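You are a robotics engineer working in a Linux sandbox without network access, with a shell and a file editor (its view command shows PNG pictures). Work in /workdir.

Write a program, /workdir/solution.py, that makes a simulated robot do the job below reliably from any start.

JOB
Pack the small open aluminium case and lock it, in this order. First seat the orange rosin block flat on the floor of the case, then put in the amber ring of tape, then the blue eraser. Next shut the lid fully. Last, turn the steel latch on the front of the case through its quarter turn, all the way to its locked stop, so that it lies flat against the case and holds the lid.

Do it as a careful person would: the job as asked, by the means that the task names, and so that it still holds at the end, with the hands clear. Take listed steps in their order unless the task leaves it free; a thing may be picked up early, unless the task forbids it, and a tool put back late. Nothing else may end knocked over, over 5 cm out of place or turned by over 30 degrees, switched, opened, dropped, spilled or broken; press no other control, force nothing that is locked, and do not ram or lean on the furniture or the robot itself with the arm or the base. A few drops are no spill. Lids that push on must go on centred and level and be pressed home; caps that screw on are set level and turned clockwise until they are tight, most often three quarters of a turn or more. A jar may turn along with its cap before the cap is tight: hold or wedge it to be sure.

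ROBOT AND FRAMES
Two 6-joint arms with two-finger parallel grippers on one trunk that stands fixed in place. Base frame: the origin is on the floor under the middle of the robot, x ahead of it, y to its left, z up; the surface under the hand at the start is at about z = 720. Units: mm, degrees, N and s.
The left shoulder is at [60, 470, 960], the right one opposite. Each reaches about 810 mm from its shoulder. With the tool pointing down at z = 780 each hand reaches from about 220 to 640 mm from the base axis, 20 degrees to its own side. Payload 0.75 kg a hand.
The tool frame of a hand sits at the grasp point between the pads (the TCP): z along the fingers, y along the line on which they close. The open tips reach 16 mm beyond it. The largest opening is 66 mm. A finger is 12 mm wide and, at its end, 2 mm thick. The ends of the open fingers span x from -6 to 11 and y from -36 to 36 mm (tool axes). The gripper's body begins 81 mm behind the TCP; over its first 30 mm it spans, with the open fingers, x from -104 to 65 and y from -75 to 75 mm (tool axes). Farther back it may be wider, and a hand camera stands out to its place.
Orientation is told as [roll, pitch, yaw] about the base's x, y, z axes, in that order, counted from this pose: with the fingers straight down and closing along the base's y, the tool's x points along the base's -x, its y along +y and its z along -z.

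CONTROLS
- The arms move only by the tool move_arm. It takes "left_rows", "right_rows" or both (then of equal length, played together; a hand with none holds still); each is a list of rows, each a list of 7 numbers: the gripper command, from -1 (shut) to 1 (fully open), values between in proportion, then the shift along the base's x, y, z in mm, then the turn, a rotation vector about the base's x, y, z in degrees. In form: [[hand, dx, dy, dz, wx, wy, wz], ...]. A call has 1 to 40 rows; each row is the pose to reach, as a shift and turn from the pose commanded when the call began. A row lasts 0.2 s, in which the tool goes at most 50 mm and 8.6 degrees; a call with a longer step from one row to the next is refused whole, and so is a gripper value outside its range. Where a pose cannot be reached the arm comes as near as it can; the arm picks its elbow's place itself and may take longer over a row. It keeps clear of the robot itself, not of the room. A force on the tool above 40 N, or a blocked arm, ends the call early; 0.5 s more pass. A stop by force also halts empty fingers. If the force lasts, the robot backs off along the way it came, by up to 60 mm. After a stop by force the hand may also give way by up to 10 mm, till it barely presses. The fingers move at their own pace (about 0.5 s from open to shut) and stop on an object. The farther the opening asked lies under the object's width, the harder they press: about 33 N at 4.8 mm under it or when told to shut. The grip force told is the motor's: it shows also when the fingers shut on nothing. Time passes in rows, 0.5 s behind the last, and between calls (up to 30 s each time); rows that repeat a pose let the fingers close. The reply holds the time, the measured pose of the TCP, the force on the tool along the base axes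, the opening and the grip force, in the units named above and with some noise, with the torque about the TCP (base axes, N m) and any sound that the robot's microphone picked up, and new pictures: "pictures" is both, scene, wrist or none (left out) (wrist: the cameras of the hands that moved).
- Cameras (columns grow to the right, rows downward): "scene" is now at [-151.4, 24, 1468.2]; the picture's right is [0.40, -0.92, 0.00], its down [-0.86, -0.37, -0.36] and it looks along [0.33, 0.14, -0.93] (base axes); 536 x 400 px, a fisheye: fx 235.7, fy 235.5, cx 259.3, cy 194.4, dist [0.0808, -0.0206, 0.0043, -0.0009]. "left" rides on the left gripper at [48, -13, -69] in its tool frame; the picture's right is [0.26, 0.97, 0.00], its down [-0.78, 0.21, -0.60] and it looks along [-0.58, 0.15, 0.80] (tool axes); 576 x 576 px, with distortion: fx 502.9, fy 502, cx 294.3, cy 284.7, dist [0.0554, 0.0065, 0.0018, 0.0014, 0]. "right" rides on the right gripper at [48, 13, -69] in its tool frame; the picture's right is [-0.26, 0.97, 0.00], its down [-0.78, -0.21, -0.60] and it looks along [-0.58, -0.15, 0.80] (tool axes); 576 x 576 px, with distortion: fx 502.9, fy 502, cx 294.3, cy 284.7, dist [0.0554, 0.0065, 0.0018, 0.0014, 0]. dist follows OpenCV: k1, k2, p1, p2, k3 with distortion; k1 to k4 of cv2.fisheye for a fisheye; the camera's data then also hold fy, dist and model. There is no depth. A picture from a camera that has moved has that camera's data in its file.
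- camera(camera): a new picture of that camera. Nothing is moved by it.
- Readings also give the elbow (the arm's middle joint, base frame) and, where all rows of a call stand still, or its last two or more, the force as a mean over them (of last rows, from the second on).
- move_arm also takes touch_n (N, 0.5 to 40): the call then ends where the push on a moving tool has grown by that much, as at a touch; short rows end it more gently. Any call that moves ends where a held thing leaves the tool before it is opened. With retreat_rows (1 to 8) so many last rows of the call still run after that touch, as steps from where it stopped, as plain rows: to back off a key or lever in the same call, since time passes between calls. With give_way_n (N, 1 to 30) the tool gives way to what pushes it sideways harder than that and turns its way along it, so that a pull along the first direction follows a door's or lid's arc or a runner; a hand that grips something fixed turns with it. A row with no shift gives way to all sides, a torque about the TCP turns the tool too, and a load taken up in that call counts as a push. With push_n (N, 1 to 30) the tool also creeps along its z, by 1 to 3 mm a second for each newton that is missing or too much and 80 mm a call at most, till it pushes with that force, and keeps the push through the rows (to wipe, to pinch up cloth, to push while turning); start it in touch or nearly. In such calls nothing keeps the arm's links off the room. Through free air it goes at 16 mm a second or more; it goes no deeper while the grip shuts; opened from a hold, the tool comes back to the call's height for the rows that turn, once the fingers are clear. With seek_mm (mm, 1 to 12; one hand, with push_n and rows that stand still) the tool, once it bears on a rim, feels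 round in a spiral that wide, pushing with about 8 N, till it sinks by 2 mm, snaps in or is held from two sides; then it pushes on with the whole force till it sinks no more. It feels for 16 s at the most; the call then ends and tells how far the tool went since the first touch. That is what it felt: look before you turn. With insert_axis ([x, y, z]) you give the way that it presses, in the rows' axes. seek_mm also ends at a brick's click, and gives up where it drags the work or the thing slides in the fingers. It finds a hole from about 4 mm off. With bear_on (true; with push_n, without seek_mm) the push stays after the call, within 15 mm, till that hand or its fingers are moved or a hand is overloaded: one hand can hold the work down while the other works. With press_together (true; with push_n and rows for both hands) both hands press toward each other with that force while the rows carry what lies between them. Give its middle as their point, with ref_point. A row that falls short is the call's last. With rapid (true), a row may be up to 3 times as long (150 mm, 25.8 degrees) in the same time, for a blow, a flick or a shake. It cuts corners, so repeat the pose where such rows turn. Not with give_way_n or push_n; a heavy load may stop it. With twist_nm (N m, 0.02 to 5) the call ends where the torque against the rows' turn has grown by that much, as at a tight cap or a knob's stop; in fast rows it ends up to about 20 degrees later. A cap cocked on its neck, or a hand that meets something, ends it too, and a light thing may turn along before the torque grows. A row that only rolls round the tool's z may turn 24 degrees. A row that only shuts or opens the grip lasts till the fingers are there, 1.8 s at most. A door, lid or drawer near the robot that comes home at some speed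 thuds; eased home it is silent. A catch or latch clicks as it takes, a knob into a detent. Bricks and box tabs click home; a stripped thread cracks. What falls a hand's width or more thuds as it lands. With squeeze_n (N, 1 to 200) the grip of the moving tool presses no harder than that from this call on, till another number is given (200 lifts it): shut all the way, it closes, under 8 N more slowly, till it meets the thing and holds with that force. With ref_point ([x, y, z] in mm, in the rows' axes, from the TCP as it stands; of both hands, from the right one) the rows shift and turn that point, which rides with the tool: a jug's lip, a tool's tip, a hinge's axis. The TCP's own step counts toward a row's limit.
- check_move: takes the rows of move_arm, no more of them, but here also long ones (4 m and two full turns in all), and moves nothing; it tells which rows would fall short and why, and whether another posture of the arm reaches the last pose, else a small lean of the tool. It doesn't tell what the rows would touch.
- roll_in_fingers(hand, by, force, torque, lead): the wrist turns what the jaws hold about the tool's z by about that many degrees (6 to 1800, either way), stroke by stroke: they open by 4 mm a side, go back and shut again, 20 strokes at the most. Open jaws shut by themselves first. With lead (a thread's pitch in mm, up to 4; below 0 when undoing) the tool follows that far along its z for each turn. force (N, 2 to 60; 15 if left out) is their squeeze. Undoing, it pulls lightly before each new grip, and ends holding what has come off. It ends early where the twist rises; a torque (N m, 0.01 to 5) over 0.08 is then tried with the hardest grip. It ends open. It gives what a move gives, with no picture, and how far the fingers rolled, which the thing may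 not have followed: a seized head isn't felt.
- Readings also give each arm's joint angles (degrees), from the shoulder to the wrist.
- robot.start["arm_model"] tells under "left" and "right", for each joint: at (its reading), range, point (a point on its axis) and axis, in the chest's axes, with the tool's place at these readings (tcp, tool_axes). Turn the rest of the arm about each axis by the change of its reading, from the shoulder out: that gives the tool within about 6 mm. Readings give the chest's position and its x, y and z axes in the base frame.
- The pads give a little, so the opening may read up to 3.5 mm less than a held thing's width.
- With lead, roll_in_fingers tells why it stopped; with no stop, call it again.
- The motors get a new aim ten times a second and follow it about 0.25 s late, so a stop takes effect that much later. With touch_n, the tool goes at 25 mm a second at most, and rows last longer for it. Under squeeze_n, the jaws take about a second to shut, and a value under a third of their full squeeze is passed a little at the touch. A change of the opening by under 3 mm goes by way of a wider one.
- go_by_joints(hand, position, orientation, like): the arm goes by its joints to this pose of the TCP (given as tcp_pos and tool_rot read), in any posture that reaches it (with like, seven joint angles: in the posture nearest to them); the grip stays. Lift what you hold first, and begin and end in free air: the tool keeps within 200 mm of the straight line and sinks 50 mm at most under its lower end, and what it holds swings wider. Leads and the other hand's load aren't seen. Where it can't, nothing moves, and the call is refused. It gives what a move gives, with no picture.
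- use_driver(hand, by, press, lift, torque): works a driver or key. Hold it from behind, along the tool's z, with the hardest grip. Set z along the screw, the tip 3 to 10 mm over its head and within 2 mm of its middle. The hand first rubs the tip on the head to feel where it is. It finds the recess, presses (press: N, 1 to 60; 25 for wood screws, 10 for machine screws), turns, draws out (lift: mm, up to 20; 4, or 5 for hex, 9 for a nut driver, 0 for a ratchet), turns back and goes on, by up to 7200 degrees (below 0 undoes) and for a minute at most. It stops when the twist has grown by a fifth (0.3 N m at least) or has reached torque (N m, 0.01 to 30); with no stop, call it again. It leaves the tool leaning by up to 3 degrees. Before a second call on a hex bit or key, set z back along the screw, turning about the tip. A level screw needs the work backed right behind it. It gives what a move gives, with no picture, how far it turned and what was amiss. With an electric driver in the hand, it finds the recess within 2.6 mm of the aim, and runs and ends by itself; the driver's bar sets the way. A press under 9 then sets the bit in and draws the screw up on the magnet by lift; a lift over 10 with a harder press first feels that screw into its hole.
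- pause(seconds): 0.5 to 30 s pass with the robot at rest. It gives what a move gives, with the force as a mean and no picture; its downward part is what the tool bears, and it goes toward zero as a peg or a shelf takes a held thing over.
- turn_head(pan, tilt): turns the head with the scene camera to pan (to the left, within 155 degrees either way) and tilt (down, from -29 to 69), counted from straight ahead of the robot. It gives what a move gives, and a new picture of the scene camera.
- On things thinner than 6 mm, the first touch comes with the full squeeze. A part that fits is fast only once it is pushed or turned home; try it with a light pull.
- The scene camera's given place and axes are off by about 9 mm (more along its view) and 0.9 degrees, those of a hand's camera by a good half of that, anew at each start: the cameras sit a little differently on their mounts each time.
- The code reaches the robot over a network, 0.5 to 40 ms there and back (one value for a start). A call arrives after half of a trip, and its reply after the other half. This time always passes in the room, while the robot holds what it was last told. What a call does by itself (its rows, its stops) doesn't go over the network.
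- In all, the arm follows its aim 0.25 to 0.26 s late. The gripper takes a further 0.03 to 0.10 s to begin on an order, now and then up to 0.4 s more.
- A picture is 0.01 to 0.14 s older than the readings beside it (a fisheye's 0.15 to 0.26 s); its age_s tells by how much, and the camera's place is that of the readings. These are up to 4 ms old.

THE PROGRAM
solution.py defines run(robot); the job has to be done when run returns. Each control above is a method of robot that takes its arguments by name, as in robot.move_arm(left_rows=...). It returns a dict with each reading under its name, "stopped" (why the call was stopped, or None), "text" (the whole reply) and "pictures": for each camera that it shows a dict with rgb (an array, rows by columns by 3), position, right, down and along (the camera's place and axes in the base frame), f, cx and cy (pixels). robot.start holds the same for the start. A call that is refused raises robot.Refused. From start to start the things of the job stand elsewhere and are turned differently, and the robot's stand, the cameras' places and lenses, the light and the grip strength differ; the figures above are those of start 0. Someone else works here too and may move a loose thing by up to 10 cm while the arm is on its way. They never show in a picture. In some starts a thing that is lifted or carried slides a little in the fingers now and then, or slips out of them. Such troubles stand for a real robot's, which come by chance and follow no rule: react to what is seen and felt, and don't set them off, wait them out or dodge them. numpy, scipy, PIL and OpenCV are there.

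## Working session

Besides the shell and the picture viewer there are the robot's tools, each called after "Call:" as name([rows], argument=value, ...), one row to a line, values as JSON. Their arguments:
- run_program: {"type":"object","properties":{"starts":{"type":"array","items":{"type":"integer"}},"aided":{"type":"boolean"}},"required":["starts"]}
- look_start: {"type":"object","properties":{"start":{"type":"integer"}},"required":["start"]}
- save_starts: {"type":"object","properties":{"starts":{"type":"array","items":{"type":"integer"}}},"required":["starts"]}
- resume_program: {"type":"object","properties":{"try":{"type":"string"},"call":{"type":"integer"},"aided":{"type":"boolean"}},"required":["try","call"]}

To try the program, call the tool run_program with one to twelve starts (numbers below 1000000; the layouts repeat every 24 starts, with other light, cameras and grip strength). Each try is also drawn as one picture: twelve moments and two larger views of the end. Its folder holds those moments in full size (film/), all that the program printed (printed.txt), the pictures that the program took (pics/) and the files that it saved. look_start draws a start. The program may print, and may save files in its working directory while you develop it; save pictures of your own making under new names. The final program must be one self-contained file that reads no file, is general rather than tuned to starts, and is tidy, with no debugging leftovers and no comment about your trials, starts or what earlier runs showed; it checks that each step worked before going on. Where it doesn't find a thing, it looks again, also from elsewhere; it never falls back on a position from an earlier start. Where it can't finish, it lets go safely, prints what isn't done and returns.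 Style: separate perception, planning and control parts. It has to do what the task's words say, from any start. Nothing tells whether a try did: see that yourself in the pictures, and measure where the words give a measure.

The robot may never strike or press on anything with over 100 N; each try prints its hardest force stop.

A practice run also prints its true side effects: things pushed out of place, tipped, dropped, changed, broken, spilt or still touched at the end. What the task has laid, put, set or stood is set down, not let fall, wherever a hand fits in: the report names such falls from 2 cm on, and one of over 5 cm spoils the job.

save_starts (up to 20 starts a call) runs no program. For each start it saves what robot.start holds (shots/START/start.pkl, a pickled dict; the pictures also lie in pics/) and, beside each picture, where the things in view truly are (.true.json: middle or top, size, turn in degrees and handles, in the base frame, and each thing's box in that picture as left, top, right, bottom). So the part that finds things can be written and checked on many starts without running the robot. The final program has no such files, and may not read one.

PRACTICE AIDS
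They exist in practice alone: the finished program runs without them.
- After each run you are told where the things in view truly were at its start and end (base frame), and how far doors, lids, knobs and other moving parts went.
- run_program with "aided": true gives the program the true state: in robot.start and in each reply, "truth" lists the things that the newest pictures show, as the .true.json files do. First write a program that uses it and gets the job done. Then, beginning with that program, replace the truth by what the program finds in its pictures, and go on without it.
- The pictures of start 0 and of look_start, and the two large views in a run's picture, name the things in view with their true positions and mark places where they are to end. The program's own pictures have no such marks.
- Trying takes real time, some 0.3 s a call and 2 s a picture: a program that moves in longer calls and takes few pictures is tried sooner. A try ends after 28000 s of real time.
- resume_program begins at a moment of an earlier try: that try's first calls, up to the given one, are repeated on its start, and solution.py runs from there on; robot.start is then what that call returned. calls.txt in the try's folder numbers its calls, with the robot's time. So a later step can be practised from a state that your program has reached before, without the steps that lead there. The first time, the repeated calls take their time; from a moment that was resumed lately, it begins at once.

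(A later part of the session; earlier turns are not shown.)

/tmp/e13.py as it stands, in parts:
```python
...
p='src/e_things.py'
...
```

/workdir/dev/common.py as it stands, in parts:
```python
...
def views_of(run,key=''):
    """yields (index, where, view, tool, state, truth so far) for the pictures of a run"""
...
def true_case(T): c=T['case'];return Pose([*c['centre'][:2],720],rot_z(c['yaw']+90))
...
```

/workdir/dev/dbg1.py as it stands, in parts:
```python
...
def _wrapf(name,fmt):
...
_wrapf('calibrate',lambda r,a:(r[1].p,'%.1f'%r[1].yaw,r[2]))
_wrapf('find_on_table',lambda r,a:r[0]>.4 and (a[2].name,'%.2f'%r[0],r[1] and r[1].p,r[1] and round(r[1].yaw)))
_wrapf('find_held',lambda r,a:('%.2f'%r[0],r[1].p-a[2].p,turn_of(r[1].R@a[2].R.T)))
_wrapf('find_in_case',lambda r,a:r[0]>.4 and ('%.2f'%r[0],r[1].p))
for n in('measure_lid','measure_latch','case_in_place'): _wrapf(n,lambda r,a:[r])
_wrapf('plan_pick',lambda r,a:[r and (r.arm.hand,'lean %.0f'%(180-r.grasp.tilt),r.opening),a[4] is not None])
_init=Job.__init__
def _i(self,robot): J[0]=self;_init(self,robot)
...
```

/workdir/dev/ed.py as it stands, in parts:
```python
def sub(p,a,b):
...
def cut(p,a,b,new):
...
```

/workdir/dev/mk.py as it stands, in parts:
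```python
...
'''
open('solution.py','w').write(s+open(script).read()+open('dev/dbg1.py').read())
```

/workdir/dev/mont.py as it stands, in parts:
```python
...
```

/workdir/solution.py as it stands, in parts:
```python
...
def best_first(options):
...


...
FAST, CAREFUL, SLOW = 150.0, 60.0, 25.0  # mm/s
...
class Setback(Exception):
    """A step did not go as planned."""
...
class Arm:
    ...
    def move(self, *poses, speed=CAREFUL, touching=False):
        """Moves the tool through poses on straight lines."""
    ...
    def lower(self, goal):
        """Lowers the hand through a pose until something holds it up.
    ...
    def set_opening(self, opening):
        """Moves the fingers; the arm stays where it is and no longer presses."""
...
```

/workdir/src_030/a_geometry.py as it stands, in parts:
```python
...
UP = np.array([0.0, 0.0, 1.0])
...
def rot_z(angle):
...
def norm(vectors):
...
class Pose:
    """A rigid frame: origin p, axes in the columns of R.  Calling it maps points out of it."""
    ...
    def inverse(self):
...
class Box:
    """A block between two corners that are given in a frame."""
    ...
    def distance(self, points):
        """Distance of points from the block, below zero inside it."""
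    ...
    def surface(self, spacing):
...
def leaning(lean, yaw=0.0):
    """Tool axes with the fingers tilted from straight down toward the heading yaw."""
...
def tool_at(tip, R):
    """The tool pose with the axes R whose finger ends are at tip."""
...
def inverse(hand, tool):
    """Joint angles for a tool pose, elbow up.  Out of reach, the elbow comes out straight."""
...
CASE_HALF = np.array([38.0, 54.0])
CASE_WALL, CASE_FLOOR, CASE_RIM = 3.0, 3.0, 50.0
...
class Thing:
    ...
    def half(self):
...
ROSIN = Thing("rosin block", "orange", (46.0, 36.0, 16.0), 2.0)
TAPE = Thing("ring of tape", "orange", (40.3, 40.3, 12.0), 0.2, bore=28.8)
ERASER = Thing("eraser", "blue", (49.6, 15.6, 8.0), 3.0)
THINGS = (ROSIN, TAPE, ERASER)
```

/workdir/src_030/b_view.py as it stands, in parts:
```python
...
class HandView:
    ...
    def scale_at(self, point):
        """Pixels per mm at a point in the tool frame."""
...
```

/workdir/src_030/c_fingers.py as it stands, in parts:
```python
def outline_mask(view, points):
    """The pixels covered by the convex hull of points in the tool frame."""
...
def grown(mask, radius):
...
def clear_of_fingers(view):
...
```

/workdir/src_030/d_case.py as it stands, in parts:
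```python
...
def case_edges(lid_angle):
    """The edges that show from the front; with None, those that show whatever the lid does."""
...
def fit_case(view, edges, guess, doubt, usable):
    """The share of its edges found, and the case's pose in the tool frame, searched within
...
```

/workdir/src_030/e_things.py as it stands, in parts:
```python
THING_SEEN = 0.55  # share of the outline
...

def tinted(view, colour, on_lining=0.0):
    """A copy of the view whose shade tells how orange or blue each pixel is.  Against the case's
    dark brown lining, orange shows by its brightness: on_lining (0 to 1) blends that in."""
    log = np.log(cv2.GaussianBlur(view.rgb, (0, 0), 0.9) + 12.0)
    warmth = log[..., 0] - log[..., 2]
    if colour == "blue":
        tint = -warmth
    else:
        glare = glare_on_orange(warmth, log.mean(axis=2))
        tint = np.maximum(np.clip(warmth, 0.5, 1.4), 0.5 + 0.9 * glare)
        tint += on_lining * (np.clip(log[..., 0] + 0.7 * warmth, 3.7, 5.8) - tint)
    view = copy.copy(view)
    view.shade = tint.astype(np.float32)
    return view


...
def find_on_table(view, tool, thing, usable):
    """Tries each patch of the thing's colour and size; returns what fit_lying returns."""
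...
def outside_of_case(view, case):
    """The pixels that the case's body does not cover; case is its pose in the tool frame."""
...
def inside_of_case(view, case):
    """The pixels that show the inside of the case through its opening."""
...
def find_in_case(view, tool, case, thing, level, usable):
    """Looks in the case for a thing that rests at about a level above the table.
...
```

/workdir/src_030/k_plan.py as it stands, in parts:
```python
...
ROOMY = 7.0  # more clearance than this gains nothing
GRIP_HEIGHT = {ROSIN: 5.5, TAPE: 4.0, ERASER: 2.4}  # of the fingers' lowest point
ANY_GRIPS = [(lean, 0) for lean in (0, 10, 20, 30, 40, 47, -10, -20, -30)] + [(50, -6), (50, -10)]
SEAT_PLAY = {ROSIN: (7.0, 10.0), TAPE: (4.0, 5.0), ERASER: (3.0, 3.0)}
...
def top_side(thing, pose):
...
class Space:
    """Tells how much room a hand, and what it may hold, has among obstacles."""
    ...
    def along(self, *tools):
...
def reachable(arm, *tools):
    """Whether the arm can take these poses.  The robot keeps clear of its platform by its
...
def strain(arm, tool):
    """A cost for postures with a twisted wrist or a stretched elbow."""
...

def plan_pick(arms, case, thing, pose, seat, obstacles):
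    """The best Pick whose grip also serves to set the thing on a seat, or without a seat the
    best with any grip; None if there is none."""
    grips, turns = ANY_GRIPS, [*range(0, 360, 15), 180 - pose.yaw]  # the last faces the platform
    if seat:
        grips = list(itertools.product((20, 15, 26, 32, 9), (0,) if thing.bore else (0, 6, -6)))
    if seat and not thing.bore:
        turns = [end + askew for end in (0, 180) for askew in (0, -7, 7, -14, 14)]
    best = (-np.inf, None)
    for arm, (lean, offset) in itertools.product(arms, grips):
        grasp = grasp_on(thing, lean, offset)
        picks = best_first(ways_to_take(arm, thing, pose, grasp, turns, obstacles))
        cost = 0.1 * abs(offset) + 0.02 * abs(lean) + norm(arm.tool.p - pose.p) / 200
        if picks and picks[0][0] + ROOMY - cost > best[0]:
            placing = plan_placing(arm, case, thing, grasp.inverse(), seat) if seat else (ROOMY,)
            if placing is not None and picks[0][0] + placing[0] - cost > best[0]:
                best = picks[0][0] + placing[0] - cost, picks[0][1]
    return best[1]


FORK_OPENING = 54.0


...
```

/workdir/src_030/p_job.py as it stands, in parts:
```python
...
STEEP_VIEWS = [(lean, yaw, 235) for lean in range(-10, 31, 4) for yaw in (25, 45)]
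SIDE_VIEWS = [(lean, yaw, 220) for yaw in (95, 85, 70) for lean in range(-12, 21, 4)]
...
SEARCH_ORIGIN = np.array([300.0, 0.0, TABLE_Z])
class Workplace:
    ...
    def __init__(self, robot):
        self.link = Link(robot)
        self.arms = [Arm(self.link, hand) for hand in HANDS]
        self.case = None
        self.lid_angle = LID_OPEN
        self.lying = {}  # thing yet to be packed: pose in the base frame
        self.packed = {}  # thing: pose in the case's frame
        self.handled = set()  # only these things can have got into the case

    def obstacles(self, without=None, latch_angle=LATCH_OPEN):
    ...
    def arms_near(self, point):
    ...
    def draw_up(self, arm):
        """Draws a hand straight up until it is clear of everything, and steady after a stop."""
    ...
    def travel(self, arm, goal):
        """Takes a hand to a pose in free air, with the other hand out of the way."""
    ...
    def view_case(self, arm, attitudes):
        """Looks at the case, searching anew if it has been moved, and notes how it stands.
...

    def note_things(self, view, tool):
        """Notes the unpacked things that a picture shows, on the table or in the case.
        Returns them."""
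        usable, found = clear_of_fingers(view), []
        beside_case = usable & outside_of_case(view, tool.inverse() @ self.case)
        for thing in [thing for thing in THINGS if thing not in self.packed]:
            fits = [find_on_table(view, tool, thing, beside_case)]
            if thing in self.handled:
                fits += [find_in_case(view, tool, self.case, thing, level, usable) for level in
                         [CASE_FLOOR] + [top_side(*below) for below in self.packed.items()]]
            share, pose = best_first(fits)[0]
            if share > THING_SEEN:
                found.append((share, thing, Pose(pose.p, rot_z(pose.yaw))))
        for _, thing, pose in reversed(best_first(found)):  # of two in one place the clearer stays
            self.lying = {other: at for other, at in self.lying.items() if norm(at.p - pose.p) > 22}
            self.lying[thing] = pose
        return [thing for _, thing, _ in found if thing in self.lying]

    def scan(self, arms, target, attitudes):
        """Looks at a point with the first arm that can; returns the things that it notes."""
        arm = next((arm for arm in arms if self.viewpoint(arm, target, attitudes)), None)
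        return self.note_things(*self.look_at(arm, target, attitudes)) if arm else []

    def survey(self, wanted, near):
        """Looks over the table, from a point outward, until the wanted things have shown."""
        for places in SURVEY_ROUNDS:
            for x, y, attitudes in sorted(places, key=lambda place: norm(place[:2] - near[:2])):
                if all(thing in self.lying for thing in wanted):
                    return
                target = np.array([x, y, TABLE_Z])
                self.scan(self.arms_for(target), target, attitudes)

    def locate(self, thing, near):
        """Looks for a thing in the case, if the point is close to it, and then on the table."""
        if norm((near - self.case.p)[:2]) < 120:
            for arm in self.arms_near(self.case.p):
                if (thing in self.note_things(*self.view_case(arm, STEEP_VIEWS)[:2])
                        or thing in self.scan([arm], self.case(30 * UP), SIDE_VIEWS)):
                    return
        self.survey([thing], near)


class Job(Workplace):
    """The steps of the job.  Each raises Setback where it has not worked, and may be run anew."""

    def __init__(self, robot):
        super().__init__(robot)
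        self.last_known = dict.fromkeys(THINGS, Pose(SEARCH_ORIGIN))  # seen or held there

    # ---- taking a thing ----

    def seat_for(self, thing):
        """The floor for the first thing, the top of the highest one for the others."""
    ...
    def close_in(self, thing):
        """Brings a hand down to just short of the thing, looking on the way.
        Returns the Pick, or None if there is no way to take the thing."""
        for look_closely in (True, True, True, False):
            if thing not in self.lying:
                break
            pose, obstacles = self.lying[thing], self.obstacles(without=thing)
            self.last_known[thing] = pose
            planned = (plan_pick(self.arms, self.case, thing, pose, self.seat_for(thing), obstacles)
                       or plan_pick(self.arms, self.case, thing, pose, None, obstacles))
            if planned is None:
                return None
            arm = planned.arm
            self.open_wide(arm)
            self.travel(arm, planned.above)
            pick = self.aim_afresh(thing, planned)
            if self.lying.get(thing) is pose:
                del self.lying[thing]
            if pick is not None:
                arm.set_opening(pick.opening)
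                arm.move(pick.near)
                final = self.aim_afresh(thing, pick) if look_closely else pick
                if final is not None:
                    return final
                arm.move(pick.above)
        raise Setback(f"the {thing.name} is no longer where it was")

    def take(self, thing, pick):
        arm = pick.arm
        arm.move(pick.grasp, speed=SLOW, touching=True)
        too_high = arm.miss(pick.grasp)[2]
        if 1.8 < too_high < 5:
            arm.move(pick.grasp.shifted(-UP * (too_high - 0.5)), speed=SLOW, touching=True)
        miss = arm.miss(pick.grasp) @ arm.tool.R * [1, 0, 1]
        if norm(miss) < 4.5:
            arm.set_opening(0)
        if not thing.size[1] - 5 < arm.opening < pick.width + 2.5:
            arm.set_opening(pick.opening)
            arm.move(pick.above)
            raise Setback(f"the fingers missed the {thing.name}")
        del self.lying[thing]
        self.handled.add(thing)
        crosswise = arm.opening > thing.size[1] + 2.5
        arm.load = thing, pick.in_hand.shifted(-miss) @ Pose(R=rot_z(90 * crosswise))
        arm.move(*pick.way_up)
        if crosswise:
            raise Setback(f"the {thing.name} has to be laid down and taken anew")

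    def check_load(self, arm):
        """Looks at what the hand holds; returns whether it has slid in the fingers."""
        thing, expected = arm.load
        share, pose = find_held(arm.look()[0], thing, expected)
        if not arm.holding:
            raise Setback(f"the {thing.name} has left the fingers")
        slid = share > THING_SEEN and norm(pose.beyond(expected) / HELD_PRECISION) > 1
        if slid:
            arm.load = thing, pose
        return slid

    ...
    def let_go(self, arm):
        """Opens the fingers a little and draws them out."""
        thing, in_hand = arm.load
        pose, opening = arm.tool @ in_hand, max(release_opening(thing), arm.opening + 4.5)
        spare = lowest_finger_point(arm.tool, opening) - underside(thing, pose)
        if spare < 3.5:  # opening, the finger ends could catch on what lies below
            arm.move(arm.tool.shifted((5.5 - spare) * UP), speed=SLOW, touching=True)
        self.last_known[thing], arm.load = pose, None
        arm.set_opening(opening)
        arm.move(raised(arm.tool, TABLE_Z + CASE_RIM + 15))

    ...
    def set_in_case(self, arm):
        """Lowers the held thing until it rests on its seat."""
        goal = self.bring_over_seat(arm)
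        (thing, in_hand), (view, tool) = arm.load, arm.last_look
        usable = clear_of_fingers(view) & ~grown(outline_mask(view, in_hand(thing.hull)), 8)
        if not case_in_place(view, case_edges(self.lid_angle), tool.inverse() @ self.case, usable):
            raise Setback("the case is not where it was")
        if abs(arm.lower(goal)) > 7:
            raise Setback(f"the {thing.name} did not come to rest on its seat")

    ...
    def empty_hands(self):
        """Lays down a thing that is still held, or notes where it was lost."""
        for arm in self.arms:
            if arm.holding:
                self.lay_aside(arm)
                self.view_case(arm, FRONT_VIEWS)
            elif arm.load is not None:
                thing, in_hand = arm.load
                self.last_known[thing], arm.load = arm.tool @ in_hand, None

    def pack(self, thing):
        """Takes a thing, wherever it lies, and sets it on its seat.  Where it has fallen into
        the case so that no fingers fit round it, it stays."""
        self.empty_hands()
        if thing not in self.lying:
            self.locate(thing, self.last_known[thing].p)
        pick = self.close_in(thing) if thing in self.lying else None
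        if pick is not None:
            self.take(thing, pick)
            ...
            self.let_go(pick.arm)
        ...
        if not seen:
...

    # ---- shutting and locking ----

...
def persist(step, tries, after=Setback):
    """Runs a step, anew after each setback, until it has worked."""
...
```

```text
truly, at the end (base frame, mm): rosin block middle [477.0, -12.0, 731.0], turned -103.0 degrees; amber tape roll middle [444.0, 21.0, 743.0], turned 92.0 degrees; blue eraser middle [333.0, 153.0, 724.0], turned 159.0 degrees; parts case lid middle [537.0, 0.0, 805.0], turned to 100.0 degrees (shut 0.0, open 100.0); parts case latch middle [415.0, 0.0, 743.0], turned to 80.0 degrees (shut 0.0, open 80.0); repair book cover middle [595.0, 338.0, 734.0], turned to -0.0 degrees (shut 0.0, open 180.0); navy curtain middle [575.0, -482.0, 1033.0], its own corners [[555.0, -649.0, 153.0], [583.0, -308.0, 154.0], [587.0, -305.0, 1910.0], [569.0, -650.0, 1910.0]], 2% lying open; repair book middle [595.0, 338.0, 727.0], turned 86.0 degrees; heating mat plug middle [490.0, 640.0, 753.0], turned 90.0 degrees; glass screen guard middle [602.0, 171.0, 720.0], turned 142.0 degrees; aluminium parts case middle [470.0, 0.0, 745.0], turned -90.0 degrees; parts case handle middle [554.0, 0.0, 817.0], turned to 0.4 degrees (shut 0.0, open 178.0); toothpick pot cap middle [709.0, -226.0, 784.0], turned 90.0 degrees; toothpick middle [705.0, -215.0, 753.0], turned 90.0 degrees; white wiping rag middle [693.0, 213.0, 724.0], its own corners [[693.0, 115.0, 721.0], [628.0, 207.0, 721.0], [696.0, 307.0, 721.0], [631.0, 221.0, 723.0]], 58% lying open; toothpick middle [709.0, -222.0, 753.0], turned 90.0 degrees
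truly, parts that move: parts case lid turns from 0 (shut) to 100 (open) degrees: 100 at the start, 100 to 100 on the way, 100 at the end; parts case latch turns from 0 (shut) to 80 (open) degrees: 80 at the start, 80 to 80 on the way, 80 at the end; parts case handle turns from 0 (shut) to 178 (open) degrees: 0 at the start, 0 to 0.4 on the way, 0.4 at the end; repair book cover turns from 0 (shut) to 180 (open) degrees: -0 at the start, -0 to -0 on the way, -0 at the end; nipper handle turns from 0 (shut) to 28 (open) degrees: -0 at the start, -0 to -0 on the way, -0 at the end; lamp lower arm turns from -15 (shut) to 35 (open) degrees: -0 at the start, -0 to -0 on the way, -0 at the end; lamp swivel turns from -70 (shut) to 70 (open) degrees: -0 at the start, -0 to -0 on the way, -0 at the end
the rosin block is no longer where it was; trying again
the left arm stopped (stopped in row 22 (left hand): the held thing left the tool; the commanded pose is now the measured one); trying again
the ring of tape has left the fingers; trying again
The ring of tape left the fingers in the case and is hidden there.
the eraser did not come to rest on its seat; trying again
the eraser did not come to rest on its seat; trying again
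the eraser did not come to rest on its seat; trying again
the eraser did not come to rest on its seat; trying again
the eraser did not come to rest on its seat; trying again
the eraser did not come to rest on its seat; trying again
the eraser did not come to rest on its seat; trying again
the eraser did not come to rest on its seat; trying again
Gave up: the eraser did not come to rest on its seat.  Not done: pack the eraser, shut the lid, lock the latch.

start 2030: the program ran to its end; ended at 291 s after 123 calls; force stops 0; side effects: none; picture: runs/031_start2030/film.png
truly, at the start (base frame, mm): rosin block middle [366.0, -133.0, 728.0], turned -147.0 degrees; amber tape roll middle [321.0, 1.0, 726.0], turned -41.0 degrees; blue eraser middle [440.0, 199.0, 724.0], turned -41.0 degrees; parts case lid middle [537.0, -50.0, 805.0], turned to 100.0 degrees (shut 0.0, open 100.0); parts case latch middle [415.0, -50.0, 743.0], turned to 80.0 degrees (shut 0.0, open 80.0); parts case handle middle [554.0, -50.0, 817.0], turned to 0.0 degrees (shut 0.0, open 178.0); navy curtain middle [575.0, -532.0, 1033.0], its own corners [[555.0, -699.0, 153.0], [583.0, -358.0, 154.0], [587.0, -355.0, 1910.0], [569.0, -700.0, 1910.0]], 2% lying open; aluminium parts case middle [470.0, -50.0, 745.0], turned -90.0 degrees; alcohol bottle cap middle [719.0, -202.0, 822.0], turned 72.0 degrees; toothpick pot cap middle [709.0, -276.0, 784.0], turned 90.0 degrees
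truly, at the end (base frame, mm): parts case lid middle [475.0, -54.0, 792.0], turned to -0.0 degrees (shut 0.0, open 100.0); parts case latch middle [432.0, -53.0, 756.0], turned to 0.1 degrees (shut 0.0, open 80.0); parts case handle middle [459.0, -54.0, 806.0], turned to -0.0 degrees (shut 0.0, open 178.0); repair book cover middle [595.0, 288.0, 734.0], turned to -0.0 degrees (shut 0.0, open 180.0); heating mat plug middle [490.0, 590.0, 753.0], turned 90.0 degrees; repair book middle [595.0, 288.0, 727.0], turned 86.0 degrees; navy curtain middle [575.0, -532.0, 1033.0], its own corners [[555.0, -699.0, 153.0], [583.0, -358.0, 154.0], [587.0, -355.0, 1910.0], [569.0, -700.0, 1910.0]], 2% lying open; aluminium parts case middle [475.0, -54.0, 745.0], turned -92.0 degrees; toothpick pot cap middle [709.0, -276.0, 784.0], turned 90.0 degrees; toothpick middle [700.0, -279.0, 753.0], turned 90.0 degrees; toothpick middle [704.0, -272.0, 753.0], turned 90.0 degrees; toothpick middle [706.0, -280.0, 753.0], turned 90.0 degrees; toothpick middle [705.0, -265.0, 753.0], turned 90.0 degrees; toothpick middle [709.0, -272.0, 753.0], turned 90.0 degrees; toothpick pot middle [709.0, -276.0, 752.0], turned 90.0 degrees; desk lamp cord middle [711.0, 377.0, 731.0]
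truly, parts that move: parts case lid turns from 0 (shut) to 100 (open) degrees: 100 at the start, -0 to 100 on the way, -0 at the end; parts case latch turns from 0 (shut) to 80 (open) degrees: 80 at the start, 0.1 to 80 on the way, 0.1 at the end; parts case handle turns from 0 (shut) to 178 (open) degrees: 0 at the start, 0 to 0.1 on the way, -0 at the end; repair book cover turns from 0 (shut) to 180 (open) degrees: -0 at the start, -0 to -0 on the way, -0 at the end; nipper handle turns from 0 (shut) to 28 (open) degrees: -0 at the start, -0 to -0 on the way, -0 at the end; lamp lower arm turns from -15 (shut) to 35 (open) degrees: -0 at the start, -0 to -0 on the way, -0 at the end
The case is packed, shut and locked.

start 2031: the program ran to its end; ended at 281 s after 118 calls; force stops 0; side effects: none; picture: runs/031_start2031/film.png
truly, at the start (base frame, mm): rosin block middle [296.0, -125.0, 728.0], turned 63.0 degrees; amber tape roll middle [338.0, 155.0, 726.0], turned -64.0 degrees; blue eraser middle [419.0, 144.0, 724.0], turned 150.0 degrees; parts case lid middle [537.0, 0.0, 805.0], turned to 100.0 degrees (shut 0.0, open 100.0); parts case latch middle [415.0, 0.0, 743.0], turned to 80.0 degrees (shut 0.0, open 80.0); parts case handle middle [554.0, 0.0, 817.0], turned to 0.0 degrees (shut 0.0, open 178.0); aluminium parts case middle [470.0, 0.0, 745.0], turned -90.0 degrees; glass screen guard middle [602.0, 171.0, 720.0], turned 142.0 degrees; repair book cover middle [595.0, 338.0, 734.0], turned to -0.0 degrees (shut 0.0, open 180.0); repair book middle [595.0, 338.0, 727.0], turned 86.0 degrees; sealed cleaner tin middle [679.0, 74.0, 788.0], turned 83.0 degrees; navy curtain middle [575.0, -482.0, 1033.0],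 its own corners [[555.0, -649.0, 153.0], [583.0, -308.0, 154.0], [587.0, -305.0, 1910.0], [569.0, -650.0, 1910.0]], 2% lying open; lamp lower arm middle [789.0, 208.0, 942.0], turned to -0.0 degrees (shut -15.0, open 35.0); steel parts dish middle [540.0, 455.0, 728.0], turned 90.0 degrees; alcohol bottle cap middle [719.0, -152.0, 822.0], turned 72.0 degrees
truly, at the end (base frame, mm): parts case lid middle [474.0, -3.0, 792.0], turned to -0.0 degrees (shut 0.0, open 100.0); parts case latch middle [432.0, -2.0, 756.0], turned to 0.1 degrees (shut 0.0, open 80.0); steel parts dish middle [540.0, 455.0, 728.0], turned 90.0 degrees; repair book cover middle [595.0, 338.0, 734.0], turned to -0.0 degrees (shut 0.0, open 180.0); repair book middle [595.0, 338.0, 727.0], turned 86.0 degrees; navy curtain middle [575.0, -482.0, 1033.0], its own corners [[555.0, -649.0, 153.0], [583.0, -308.0, 154.0], [587.0, -305.0, 1910.0], [569.0, -650.0, 1910.0]], 2% lying open; heating mat plug middle [490.0, 640.0, 753.0], turned 90.0 degrees; parts case handle middle [459.0, -3.0, 806.0], turned to -0.0 degrees (shut 0.0, open 178.0); glass screen guard middle [602.0, 171.0, 720.0], turned 142.0 degrees; aluminium parts case middle [475.0, -3.0, 745.0], turned -92.0 degrees; toothpick pot cap middle [709.0, -226.0, 784.0], turned 90.0 degrees; toothpick middle [700.0, -229.0, 753.0], turned 90.0 degrees; toothpick middle [706.0, -230.0, 753.0], turned 90.0 degrees; white wiping rag middle [693.0, 213.0, 724.0], its own corners [[693.0, 115.0, 721.0], [628.0, 207.0, 721.0], [696.0, 307.0, 721.0], [631.0, 221.0, 723.0]], 58% lying open; toothpick middle [704.0, -222.0, 753.0], turned 90.0 degrees; toothpick middle [705.0, -215.0, 753.0], turned 90.0 degrees
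truly, parts that move: parts case lid turns from 0 (shut) to 100 (open) degrees: 100 at the start, -0 to 100 on the way, -0 at the end; parts case latch turns from 0 (shut) to 80 (open) degrees: 80 at the start, 0.1 to 80 on the way, 0.1 at the end; parts case handle turns from 0 (shut) to 178 (open) degrees: 0 at the start, 0 to 0.1 on the way, -0 at the end; repair book cover turns from 0 (shut) to 180 (open) degrees: -0 at the start, -0 to -0 on the way, -0 at the end; lamp lower arm turns from -15 (shut) to 35 (open) degrees: -0 at the start, -0 to -0 on the way, -0 at the end; nipper handle turns from 0 (shut) to 28 (open) degrees: -0 at the start, -0 to -0 on the way, -0 at the end
The case is packed, shut and locked.
```

```bash
cd /workdir && ls runs/031_start2029/pics/*.png | sed 's/.*pics\///; s/.png//' | tr '\n' ' ' | cut -c1-700; grep -n camera runs/031_start2029/calls.txt | awk '{print $1}' | cut -d: -f1 | tr '\n' ' ' | cut -c1-300
```

```text
000_left 000_right 000_scene 004_left 006_left 007_right 010_left 013_left 015_left 018_left 022_right 025_right 027_right 031_left 035_right 039_left 043_right 046_right 048_right 052_left 055_left 057_left 060_left 063_left 069_left 074_left 085_left 087_left 091_left 096_left 100_left 103_left 106_left 109_right 112_right 115_left 119_right 122_left 126_right 129_left 132_right 136_left 139_right 143_left 146_right 149_left 152_left 155_right 158_left 162_right 166_left 169_right 172_left 176_right 178_right 181_left 184_left 186_left 189_left 194_left 198_left 214_left 216_left 219_left 222_left 227_left 232_left 235_left 252_left 254_left 256_left 260_left 265_left 269_left 285_left 288
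3 5 6 8 10 12 14 17 19 21 24 27 30 33 35 37 40 42 44 46 49 54 58 67 69 72 77 80 83 85 88 90 93 96 99 102 105 108 111 114 117 120 123 125 128 131 134 137 140 143 146 148 151 153 155 158 163 166 181 183 185 188 193 197 200 216 218 220 223 228 232 247 249 251 254 259 263 279 281 283 286 291 295 310 312
```

```bash
cd /workdir && P=runs/031_start2029/pics; python3 dev/mont.py 4 0.55 $P/096_left.png $P/100_left.png $P/103_left.png $P/106_left.png $P/109_right.png $P/112_right.png $P/198_left.png $P/214_left.png
```

```text
(no output)
```

View /workdir/pics/m.png

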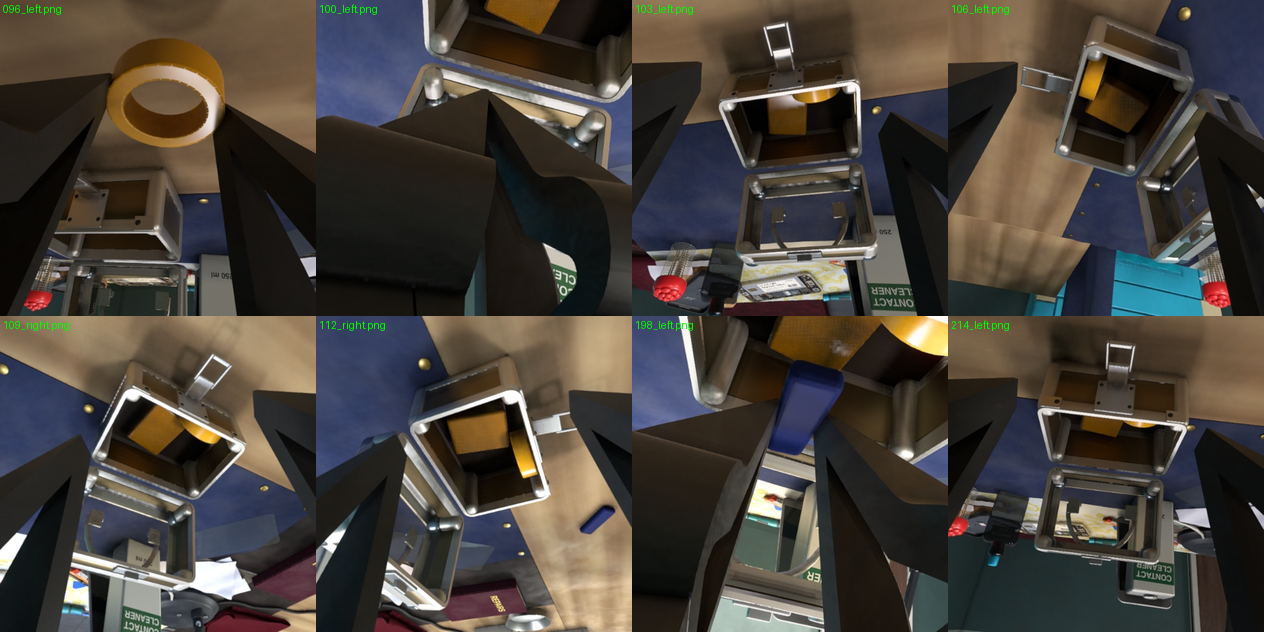

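```bash
cd /workdir && cat > dev/u1.py <<'E'
from common import *
def one(run):
    out=[]
    for i,w,v,tool,st,T in views_of(run,'locate/view_case'):
        if 'rosin' not in T or T['rosin']['centre'][2]<730: continue
        n=len(st['packed'])
        sh,case=fit_case(v,case_edges(100),tool.inverse()@Pose(*st['case']),(12,3),clear_of_fingers(v))
        tc=true_case(T);P={th:case@tc.inverse()@Pose(T[k]['centre'],rot_z(T[k]['yaw']+90*(th is ROSIN))) for th,k in list(zip(THINGS,('rosin','tape','eraser')))[:n+1] if k in T}
        us=clear_of_fingers(v)&inside_of_case(v,case);sc=v.scale_at(case(UP*25));k=int(80*sc**2)
        M={th:outline_mask(v,p(th.hull)) for th,p in P.items()}
        top=lambda t,m:np.sort(t[m])[::-1][k] if m.sum()>k else np.nan
        log=np.log(cv2.GaussianBlur(v.rgb,(0,0),.9)+12);wm=log[...,0]-log[...,2]
        if n==0:
            rest=us&~grown(M[ROSIN],int(3*sc));out+=[('o-',top(wm,rest),run,i),('rosin',top(wm,us&M[ROSIN]),run,i)]
        if n==1 and TAPE in M: out+=[('tape',top(wm,us&M[TAPE]),run,i),('b-',top(-wm,us),run,i)]
        if n==2: out+=[('eraser',top(-wm,us),run,i)]
    return out
if __name__=='__main__':
    from multiprocessing import Pool
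    R=sum(Pool().map(one,[r for p in ('019','020','026','029') for r in glob.glob(f'runs/{p}*')]),[])
    for k in ('o-','rosin','tape','b-','eraser'):
        a=np.array([r[1] for r in R if r[0]==k]);print(k,len(a),np.nanpercentile(a,[0,10,50,90,100]))
E
time python3 dev/u1.py
```

```text
o- 34 [0.93 0.99 1.26 1.37 1.45]
rosin 34 [1.18 1.45 1.74 1.91 2.03]
tape 31 [1.55 1.65 1.81 1.93 2.03]
b- 31 [-0.04 -0.01  0.    0.07  0.12]
eraser 31 [0.9  0.94 1.03 1.11 1.18]
real	0m41.628s
user	1m13.378s
sys	0m4.350s
```

```bash
cd /workdir && python3 - <<'E'
exec(open('dev/ed.py').read())
A,Ee,K,P='src/a_geometry.py','src/e_things.py','src/k_plan.py','src/p_job.py'
sub(A,'''THINGS = (ROSIN, TAPE, ERASER)
''','''THINGS = (ROSIN, TAPE, ERASER)


class TapeOnEdge(Thing):
    """The ring of tape, taken as a solid wheel."""

    @functools.cached_property
    def hull(self):
        return TAPE.hull[:, [0, 2, 1]]


# The shapes that the things have where a fall leaves them standing on a narrow side.
ROSIN_ON_SIDE = replace(ROSIN, size=(46.0, 16.0, 36.0))
ROSIN_ON_END = replace(ROSIN, size=(36.0, 16.0, 46.0))
TAPE_ON_EDGE = TapeOnEdge(TAPE.name, TAPE.colour, (40.3, 12.0, 40.3), TAPE.rounding)
ERASER_ON_SIDE = replace(ERASER, size=(49.6, 8.0, 15.6))
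STANDING = {ROSIN: [ROSIN_ON_SIDE, ROSIN_ON_END], TAPE: [TAPE_ON_EDGE], ERASER: [ERASER_ON_SIDE]}
''')
sub(Ee,'''def tinted(view, colour, on_lining=0.0):''','''def log_colours(view):
    """The logarithms of the picture's colours, and by how much red exceeds blue."""
    log = np.log(cv2.GaussianBlur(view.rgb, (0, 0), 0.9) + 12.0)
    return log, log[..., 0] - log[..., 2]


def tinted(view, colour, on_lining=0.0):''')
sub(Ee,'''    log = np.log(cv2.GaussianBlur(view.rgb, (0, 0), 0.9) + 12.0)
    warmth = log[..., 0] - log[..., 2]
''','''    log, warmth = log_colours(view)
''')
open(Ee,'a').write('''

def colour_in_case(view, tool, case, thing, packed):
    """Whether the case holds a patch of the thing's colour that no packed thing accounts for."""
    case, warmth = tool.inverse() @ case, log_colours(view)[1]
    scale = view.scale_at(case(UP * CASE_RIM / 2))
    patch = warmth > 1.5 if thing.colour == "orange" else warmth < -0.55
    for other, pose in packed.items():
        if other.colour == thing.colour:
            patch &= ~grown(outline_mask(view, case(pose(other.hull))), int(4 * scale))
    return (patch & inside_of_case(view, case) & clear_of_fingers(view)).sum() > 80 * scale ** 2
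''')
sub(K,'''GRIP_HEIGHT = {ROSIN: 5.5, TAPE: 4.0, ERASER: 2.4}  # of the fingers' lowest point
''','''GRIP_HEIGHT = {ROSIN: 5.5, ROSIN_ON_SIDE: 21.0, ROSIN_ON_END: 29.0, TAPE: 4.0, TAPE_ON_EDGE: 15.0,
               ERASER: 2.4, ERASER_ON_SIDE: 5.0}  # of the fingers' lowest point
''')
sub(K,'''FORK_OPENING = 54.0
''','''def plan_tipping(arms, shape, pose, obstacles):
    """The arm and the tool poses with which its shut fingers tip over a thing that stands on
    a narrow side; None if there is no room for that."""
    (x, y, z), space, options = shape.half, Space(obstacles, 0), []
    for arm, side, lean, yaw in itertools.product(arms, (1, -1), (0, 20, 40), range(0, 360, 45)):
        fallen = Box(pose, (-x, 0, -z), (x, side * (y + 2 * z), z)).surface(CASE_WALL)
        tips = [(0, -side * (y + 16), z + 25), (0, -side * (y + 16), 0.4 * z),
                (0, side * 2 * y, 0.4 * z)]
        tools = [tool_at(pose(tip), leaning(lean, yaw)) for tip in tips]
        if reachable(arm, *tools) and min(box.distance(fallen).min() for box in obstacles) > 2:
            room = min(space.along(*tools), ROOMY)
            if room > 2:
                options.append((room - 0.1 * lean - strain(arm, tools[-1]), arm, tools))
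    return best_first(options)[0][1:] if options else None


FORK_OPENING = 54.0
''')
sub(P,'''        self.lying = {}  # thing yet to be packed: pose in the base frame
        self.packed = {}  # thing: pose in the case's frame
        self.handled = set()  # only these things can have got into the case
''','''        self.lying = {}  # thing yet to be packed, in the shape it has: pose in the base frame
        self.packed = {}  # thing that lies flat in the case: pose in the case's frame
        self.astray = set()  # things that are in the case in a pose that is not known
        self.handled = set()  # names; only these things can have got into the case
        self.dropped = set()  # names; only these things can stand on a narrow side

    def shape_of(self, thing):
        """The shape in which a thing has been noted; None if it has not."""
        return next((shape for shape in self.lying if shape.name == thing.name), None)
''')
cut(P,'    def note_things(self','    def scan(self','''    def best_fit(self, view, tool, thing):
        """(share of the outline found, pose, shape) of a thing on the table or in the case."""
        usable = clear_of_fingers(view)
        beside_case = usable & outside_of_case(view, tool.inverse() @ self.case)
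        shapes = [thing] + STANDING[thing] * (thing.name in self.dropped)
        fits = [(*find_on_table(view, tool, shape, beside_case), shape) for shape in shapes]
        if thing.name in self.handled:
            levels = [CASE_FLOOR] + [top_side(*below) for below in self.packed.items()]
            fits += [(*find_in_case(view, tool, self.case, shape, level, usable), shape)
                     for shape in ([thing] if self.packed else shapes) for level in levels]
        return best_first(fits)[0]

    def note_things(self, view, tool):
        """Notes the unpacked things that a picture shows; returns their shapes."""
        fits = [self.best_fit(view, tool, thing) for thing in THINGS
                if thing not in self.packed and thing not in self.astray]
        found = [fit for fit in best_first(fits) if fit[0] > THING_SEEN]
        for _, pose, shape in reversed(found):  # of two in one place the clearer stays
            self.lying = {other: at for other, at in self.lying.items()
                          if other.name != shape.name and norm(at.p - pose.p) > 22}
            self.lying[shape] = Pose(pose.p, rot_z(pose.yaw))
        return [shape for _, _, shape in found if shape in self.lying]

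''')
sub(P,'if all(thing in self.lying for thing in wanted):','if all(self.shape_of(thing) for thing in wanted):')
cut(P,'    def locate(self','class Job(','''    def locate(self, thing, near):
        """Looks for a thing in the case, if the point is close to it, and then on the table.
        Returns whether its colour has shown in the case."""
        glimpsed = False
        if norm((near - self.case.p)[:2]) < 120:
            for arm, steep in itertools.product(self.arms_near(self.case.p), (True, False)):
                if steep:
                    self.note_things(*self.view_case(arm, STEEP_VIEWS)[:2])
                else:
                    self.scan([arm], self.case(30 * UP), SIDE_VIEWS)
                glimpsed |= colour_in_case(*arm.last_look, self.case, thing, self.packed)
                if self.shape_of(thing):
                    break
        self.survey([thing], near)
        return glimpsed


''')
sub(P,'''        self.last_known = dict.fromkeys(THINGS, Pose(SEARCH_ORIGIN))  # seen or held there''','''        self.last_known = {thing.name: Pose(SEARCH_ORIGIN) for thing in THINGS}  # seen or held''')
sub(P,'''            self.last_known[thing] = pose
            planned = (plan_pick(self.arms, self.case, thing, pose, self.seat_for(thing), obstacles)
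                       or plan_pick(self.arms, self.case, thing, pose, None, obstacles))
''','''            self.last_known[thing.name] = pose
            plan = functools.partial(plan_pick, self.arms, self.case, thing, pose, obstacles)
            planned = (plan(self.seat_for(thing)) if thing in THINGS else None) or plan()
''')
sub(K,'def plan_pick(arms, case, thing, pose, seat, obstacles):','def plan_pick(arms, case, thing, pose, obstacles, seat=None):')
sub(P,'self.handled.add(thing)','self.handled.add(thing.name)')
sub(P,'self.last_known[thing], arm.load = pose, None','self.last_known[thing.name], arm.load = pose, None')
sub(P,'''                self.last_known[thing], arm.load = arm.tool @ in_hand, None
''','''                self.last_known[thing.name], arm.load = arm.tool @ in_hand, None
                self.dropped.add(thing.name)
''')
sub(P,'''        """Lowers the held thing until it rests on its seat."""''','''        """Lowers the held thing until it rests on its seat, or on a thing that lies astray."""''')
sub(P,'if abs(arm.lower(goal)) > 7:','if not -7 < arm.lower(goal) < (26 if self.astray else 7):')
sub(P,'''    def check_load(self, arm):''','''    def lay_flat(self, shape):
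        """Tips over a thing that stands on a narrow side, or takes it away if it has no room."""
        self.last_known[shape.name] = self.lying[shape]
        tipping = plan_tipping(self.arms, shape, self.lying[shape], self.obstacles(without=shape))
        if tipping is not None:
            arm, (above, *push) = tipping
            self.draw_up(arm)
            arm.set_opening(0)
            self.travel(arm, above)
            del self.lying[shape]
            arm.move(*push, speed=SLOW, touching=True)
            return
        pick = self.close_in(shape)
        if pick is None:
            del self.lying[shape]
        else:
            self.take(shape, pick)

    def check_load(self, arm):''')
cut(P,'    def pack(self','    # ---- shutting','''    def note_packed(self, thing, glimpsed):
        """Checks that a thing is in the case, and the first one flat on its floor.  Where its
        outline shows nowhere, its colour or the place where it left the fingers has to tell."""
        seen = thing in self.lying
        pose = self.case.inverse() @ self.lying.pop(thing, self.last_known[thing.name])
        inside = (np.abs(pose.p[:2]) < CASE_HALF).all()
        if seen and inside:
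            self.packed[thing] = pose
        elif seen:
            raise Setback(f"the {thing.name} is not in the case")
        elif self.packed and (inside or glimpsed):
            print(f"The {thing.name} is in the case, but not seen to lie flat.")
            self.astray.add(thing)
        elif inside and thing.name not in self.dropped:
            print(f"The {thing.name} was felt to rest on the floor, but does not show clearly.")
            self.packed[thing] = Pose([*pose.p[:2], CASE_FLOOR + thing.half[2]], rot_z(pose.yaw))
        else:
            raise Setback(f"the {thing.name} is not to be made out")

    def pack(self, thing):
        """Takes a thing, wherever it lies, and sets it on its seat.  Where it has fallen into
        the case so that no fingers fit round it, it stays."""
        self.empty_hands()
        glimpsed = not self.shape_of(thing) and self.locate(thing, self.last_known[thing.name].p)
        if self.shape_of(thing) in STANDING[thing]:
            self.lay_flat(self.shape_of(thing))
            raise Setback(f"the {thing.name} stood on a narrow side")
        pick = self.close_in(thing) if thing in self.lying else None
        if pick is not None:
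            self.take(thing, pick)
            persist(lambda: self.set_in_case(pick.arm), 3, after=Stop)
            self.let_go(pick.arm)
            self.dropped.discard(thing.name)
            glimpsed = self.locate(thing, self.case.p)
        self.note_packed(thing, glimpsed)

''')
D='dev/dbg1.py'
sub(D,"a[4] is not None])","len(a)>5])")
sub(D,"r[0]>.4 and (a[2].name,'%.2f'","r[0]>.4 and (a[2].name,'h%d'%a[2].size[2],'%.2f'")
sub(D,"('%.2f'%r[0],r[1].p))\nfor","('%.2f'%r[0],r[1].p,'h%d'%a[3].size[2]))\nfor")
sub(D,"'case_in_place')","'case_in_place','colour_in_case')")
sub(D,"_init=Job.__init__","_wrapf('plan_tipping',lambda r,a:[r and r[0].hand])\n_init=Job.__init__")
E
cat src/*.py > solution.py; python3 dev/lint.py; awk 'length>100' solution.py; cat dev/drop.py dev/stage.py | cut -c1-200; cat src/*.py dev/dbg1.py > solution.py
```

```text
unused __call__
unused __matmul__

# fault injection: the fingers open once during each carry
_play0=Arm._play
DROP={}
def _play_drop(self,commands):
    if 'rng' not in DROP:
        DROP['rng']=np.random.default_rng(int(abs(sum(self.link.robot.start['left_tcp_pos']))*10)+SEED)
    rng=DROP['rng'];w=where()
    if self.load is not None:
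        th=self.load[0]
        if th not in DROP: DROP[th]=rng.choice(PLACES)
        if DROP[th] and w.endswith(DROP[th]):
            n=len(commands)-3
            k=int(rng.integers(max(1,int(n*FROM)),n+1));say('INJECT',th.name,DROP[th],k,n);DROP[th]=None
            _play0(self,commands[:k])
            self.grip=float(np.clip(2*(th.size[1]+7)/66-1,-1,1));_play0(self,[self.command]*3)
            self.grip=-1.0
            try: _play0(self,[self.command.shifted(UP*2)]*3)
            except Setback: pass
            say('   dropped at',self.tool(TIP),'opening',self.opening)
            self.heading,self.shaken=np.zeros(6),True
            self.lag.unsettle(8.0,2.0)
            raise Stop('injected')
    return _play0(self,commands)
Arm._play=_play_drop

def stage(job,thing,target):
    global plan_pick
    obs=job.obstacles(without=thing);goal=plan_pick(job.arms,job.case,thing,target,None,obs)
    if goal is None: say('no stage plan',target.p);return
    grasp=goal.in_hand.inverse();turn=(target.inverse()@goal.grasp@goal.in_hand).yaw;orig=plan_pick
    def forced(arms,case,thing,pose,seat,obstacles):
        w=best_first(ways_to_take(goal.arm,thing,pose,grasp,range(0,360,15) if thing.bore else (turn,turn+180),obstacles));return w[0][1] if w else None
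    plan_pick=forced
    try: pick=job.close_in(thing)
    finally: plan_pick=orig
    if pick is None: say('no stage pick');return
    with contextlib.suppress(Setback): job.take(thing,pick)
    arm=pick.arm
    job.travel(arm,goal.way_up[-1]);arm.move(*goal.way_up[::-1],goal.grasp,speed=SLOW,touching=True)
    arm.load=None;arm.set_opening(goal.opening);arm.move(goal.above);job.open_wide(arm);job.park(arm);say('STAGED',thing.name,target.p)
    return True
def run(robot):
    job=Job(robot);job.calibrate_cameras();persist(job.calibrate_arms,3);job.survey(THINGS,SEARCH_ORIGIN)
    rng=np.random.default_rng(int(abs(sum(robot.start['left_tcp_pos']))*10))
    for t in (ROSIN,ERASER):
        for _ in range(6):
            if t not in job.lying: job.locate(t,SEARCH_ORIGIN)
            p=job.lying[t].p
            try:
                if stage(job,t,Pose([rng.uniform(job.case.p[0]-255,225),p[1]+rng.uniform(-30,30),p[2]],rot_z(rng.uniform(60,120)))): break
            except Setback: pass
    for t in THINGS: persist(lambda: job.pack(t), 9)
    persist(job.shut_lid,4);persist(job.lock_latch,4)
    for a in job.arms: job.park(a)
```

Call:
run_program(starts=[2029], aided=true)

```text
start 2029: the program ran to its end; ended at 274 s after 118 calls; force stops 0; side effects: none; picture: runs/032_start2029/film.png
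truly, at the start (base frame, mm): rosin block middle [388.0, -53.0, 728.0], turned 174.0 degrees; parts case top [470.0, 0.0, 723.0], turned -90.0 degrees; amber tape roll middle [332.0, 82.0, 726.0], turned -9.0 degrees; blue eraser middle [389.0, 172.0, 724.0], turned -129.0 degrees; parts case lid middle [537.0, 0.0, 805.0], turned to 100.0 degrees (shut 0.0, open 100.0); parts case latch middle [415.0, 0.0, 743.0], turned to 80.0 degrees (shut 0.0, open 80.0); parts case handle middle [554.0, 0.0, 817.0], turned to 0.0 degrees (shut 0.0, open 178.0); aluminium parts case middle [470.0, 0.0, 745.0], turned -90.0 degrees; navy curtain middle [575.0, -482.0, 1033.0], its own corners [[555.0, -649.0, 153.0], [583.0, -308.0, 154.0], [587.0, -305.0, 1910.0], [569.0, -650.0, 1910.0]], 2% lying open; glass screen guard middle [602.0, 171.0, 720.0], turned 142.0 degrees; alcohol bottle cap middle [719.0, -152.0, 822.0], turned 72.0 degrees; toothpick pot cap middle [709.0, -226.0, 784.0], turned 90.0 degrees; sealed cleaner tin middle [679.0, 74.0, 788.0], turned 83.0 degrees; toothpick middle [700.0, -229.0, 753.0], turned 90.0 degrees; toothpick middle [704.0, -222.0, 753.0], turned 90.0 degrees; toothpick middle [705.0, -215.0, 753.0], turned 90.0 degrees
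truly, at the end (base frame, mm): parts case lid middle [473.0, -4.0, 792.0], turned to -0.0 degrees (shut 0.0, open 100.0); parts case latch middle [430.0, -3.0, 756.0], turned to 0.1 degrees (shut 0.0, open 80.0); repair book cover middle [595.0, 338.0, 734.0], turned to -0.0 degrees (shut 0.0, open 180.0); repair book middle [595.0, 338.0, 727.0], turned 86.0 degrees; navy curtain middle [575.0, -482.0, 1033.0], its own corners [[555.0, -649.0, 153.0], [583.0, -308.0, 154.0], [587.0, -305.0, 1910.0], [569.0, -650.0, 1910.0]], 2% lying open; heating mat plug middle [490.0, 640.0, 753.0], turned 90.0 degrees; parts case handle middle [458.0, -3.0, 806.0], turned to -0.0 degrees (shut 0.0, open 178.0); glass screen guard middle [602.0, 171.0, 720.0], turned 142.0 degrees; aluminium parts case middle [473.0, -4.0, 745.0], turned -91.0 degrees; toothpick pot cap middle [709.0, -226.0, 784.0], turned 90.0 degrees; white wiping rag middle [693.0, 213.0, 724.0], its own corners [[693.0, 115.0, 721.0], [628.0, 207.0, 721.0], [696.0, 307.0, 721.0], [631.0, 221.0, 723.0]], 58% lying open; toothpick middle [704.0, -222.0, 753.0], turned 90.0 degrees; desk lamp cord middle [711.0, 427.0, 731.0]; toothpick middle [705.0, -215.0, 753.0], turned 90.0 degrees
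truly, parts that move: parts case lid turns from 0 (shut) to 100 (open) degrees: 100 at the start, -0 to 100 on the way, -0 at the end; parts case latch turns from 0 (shut) to 80 (open) degrees: 80 at the start, 0.1 to 80 on the way, 0.1 at the end; parts case handle turns from 0 (shut) to 178 (open) degrees: 0 at the start, 0 to 0.2 on the way, -0 at the end; repair book cover turns from 0 (shut) to 180 (open) degrees: -0 at the start, -0 to -0 on the way, -0 at the end; nipper handle turns from 0 (shut) to 28 (open) degrees: -0 at the start, -0 to -0 on the way, -0 at the end; lamp swivel turns from -70 (shut) to 70 (open) degrees: -0 at the start, -0 to -0 on the way, -0 at the end
The case is packed, shut and locked.
```

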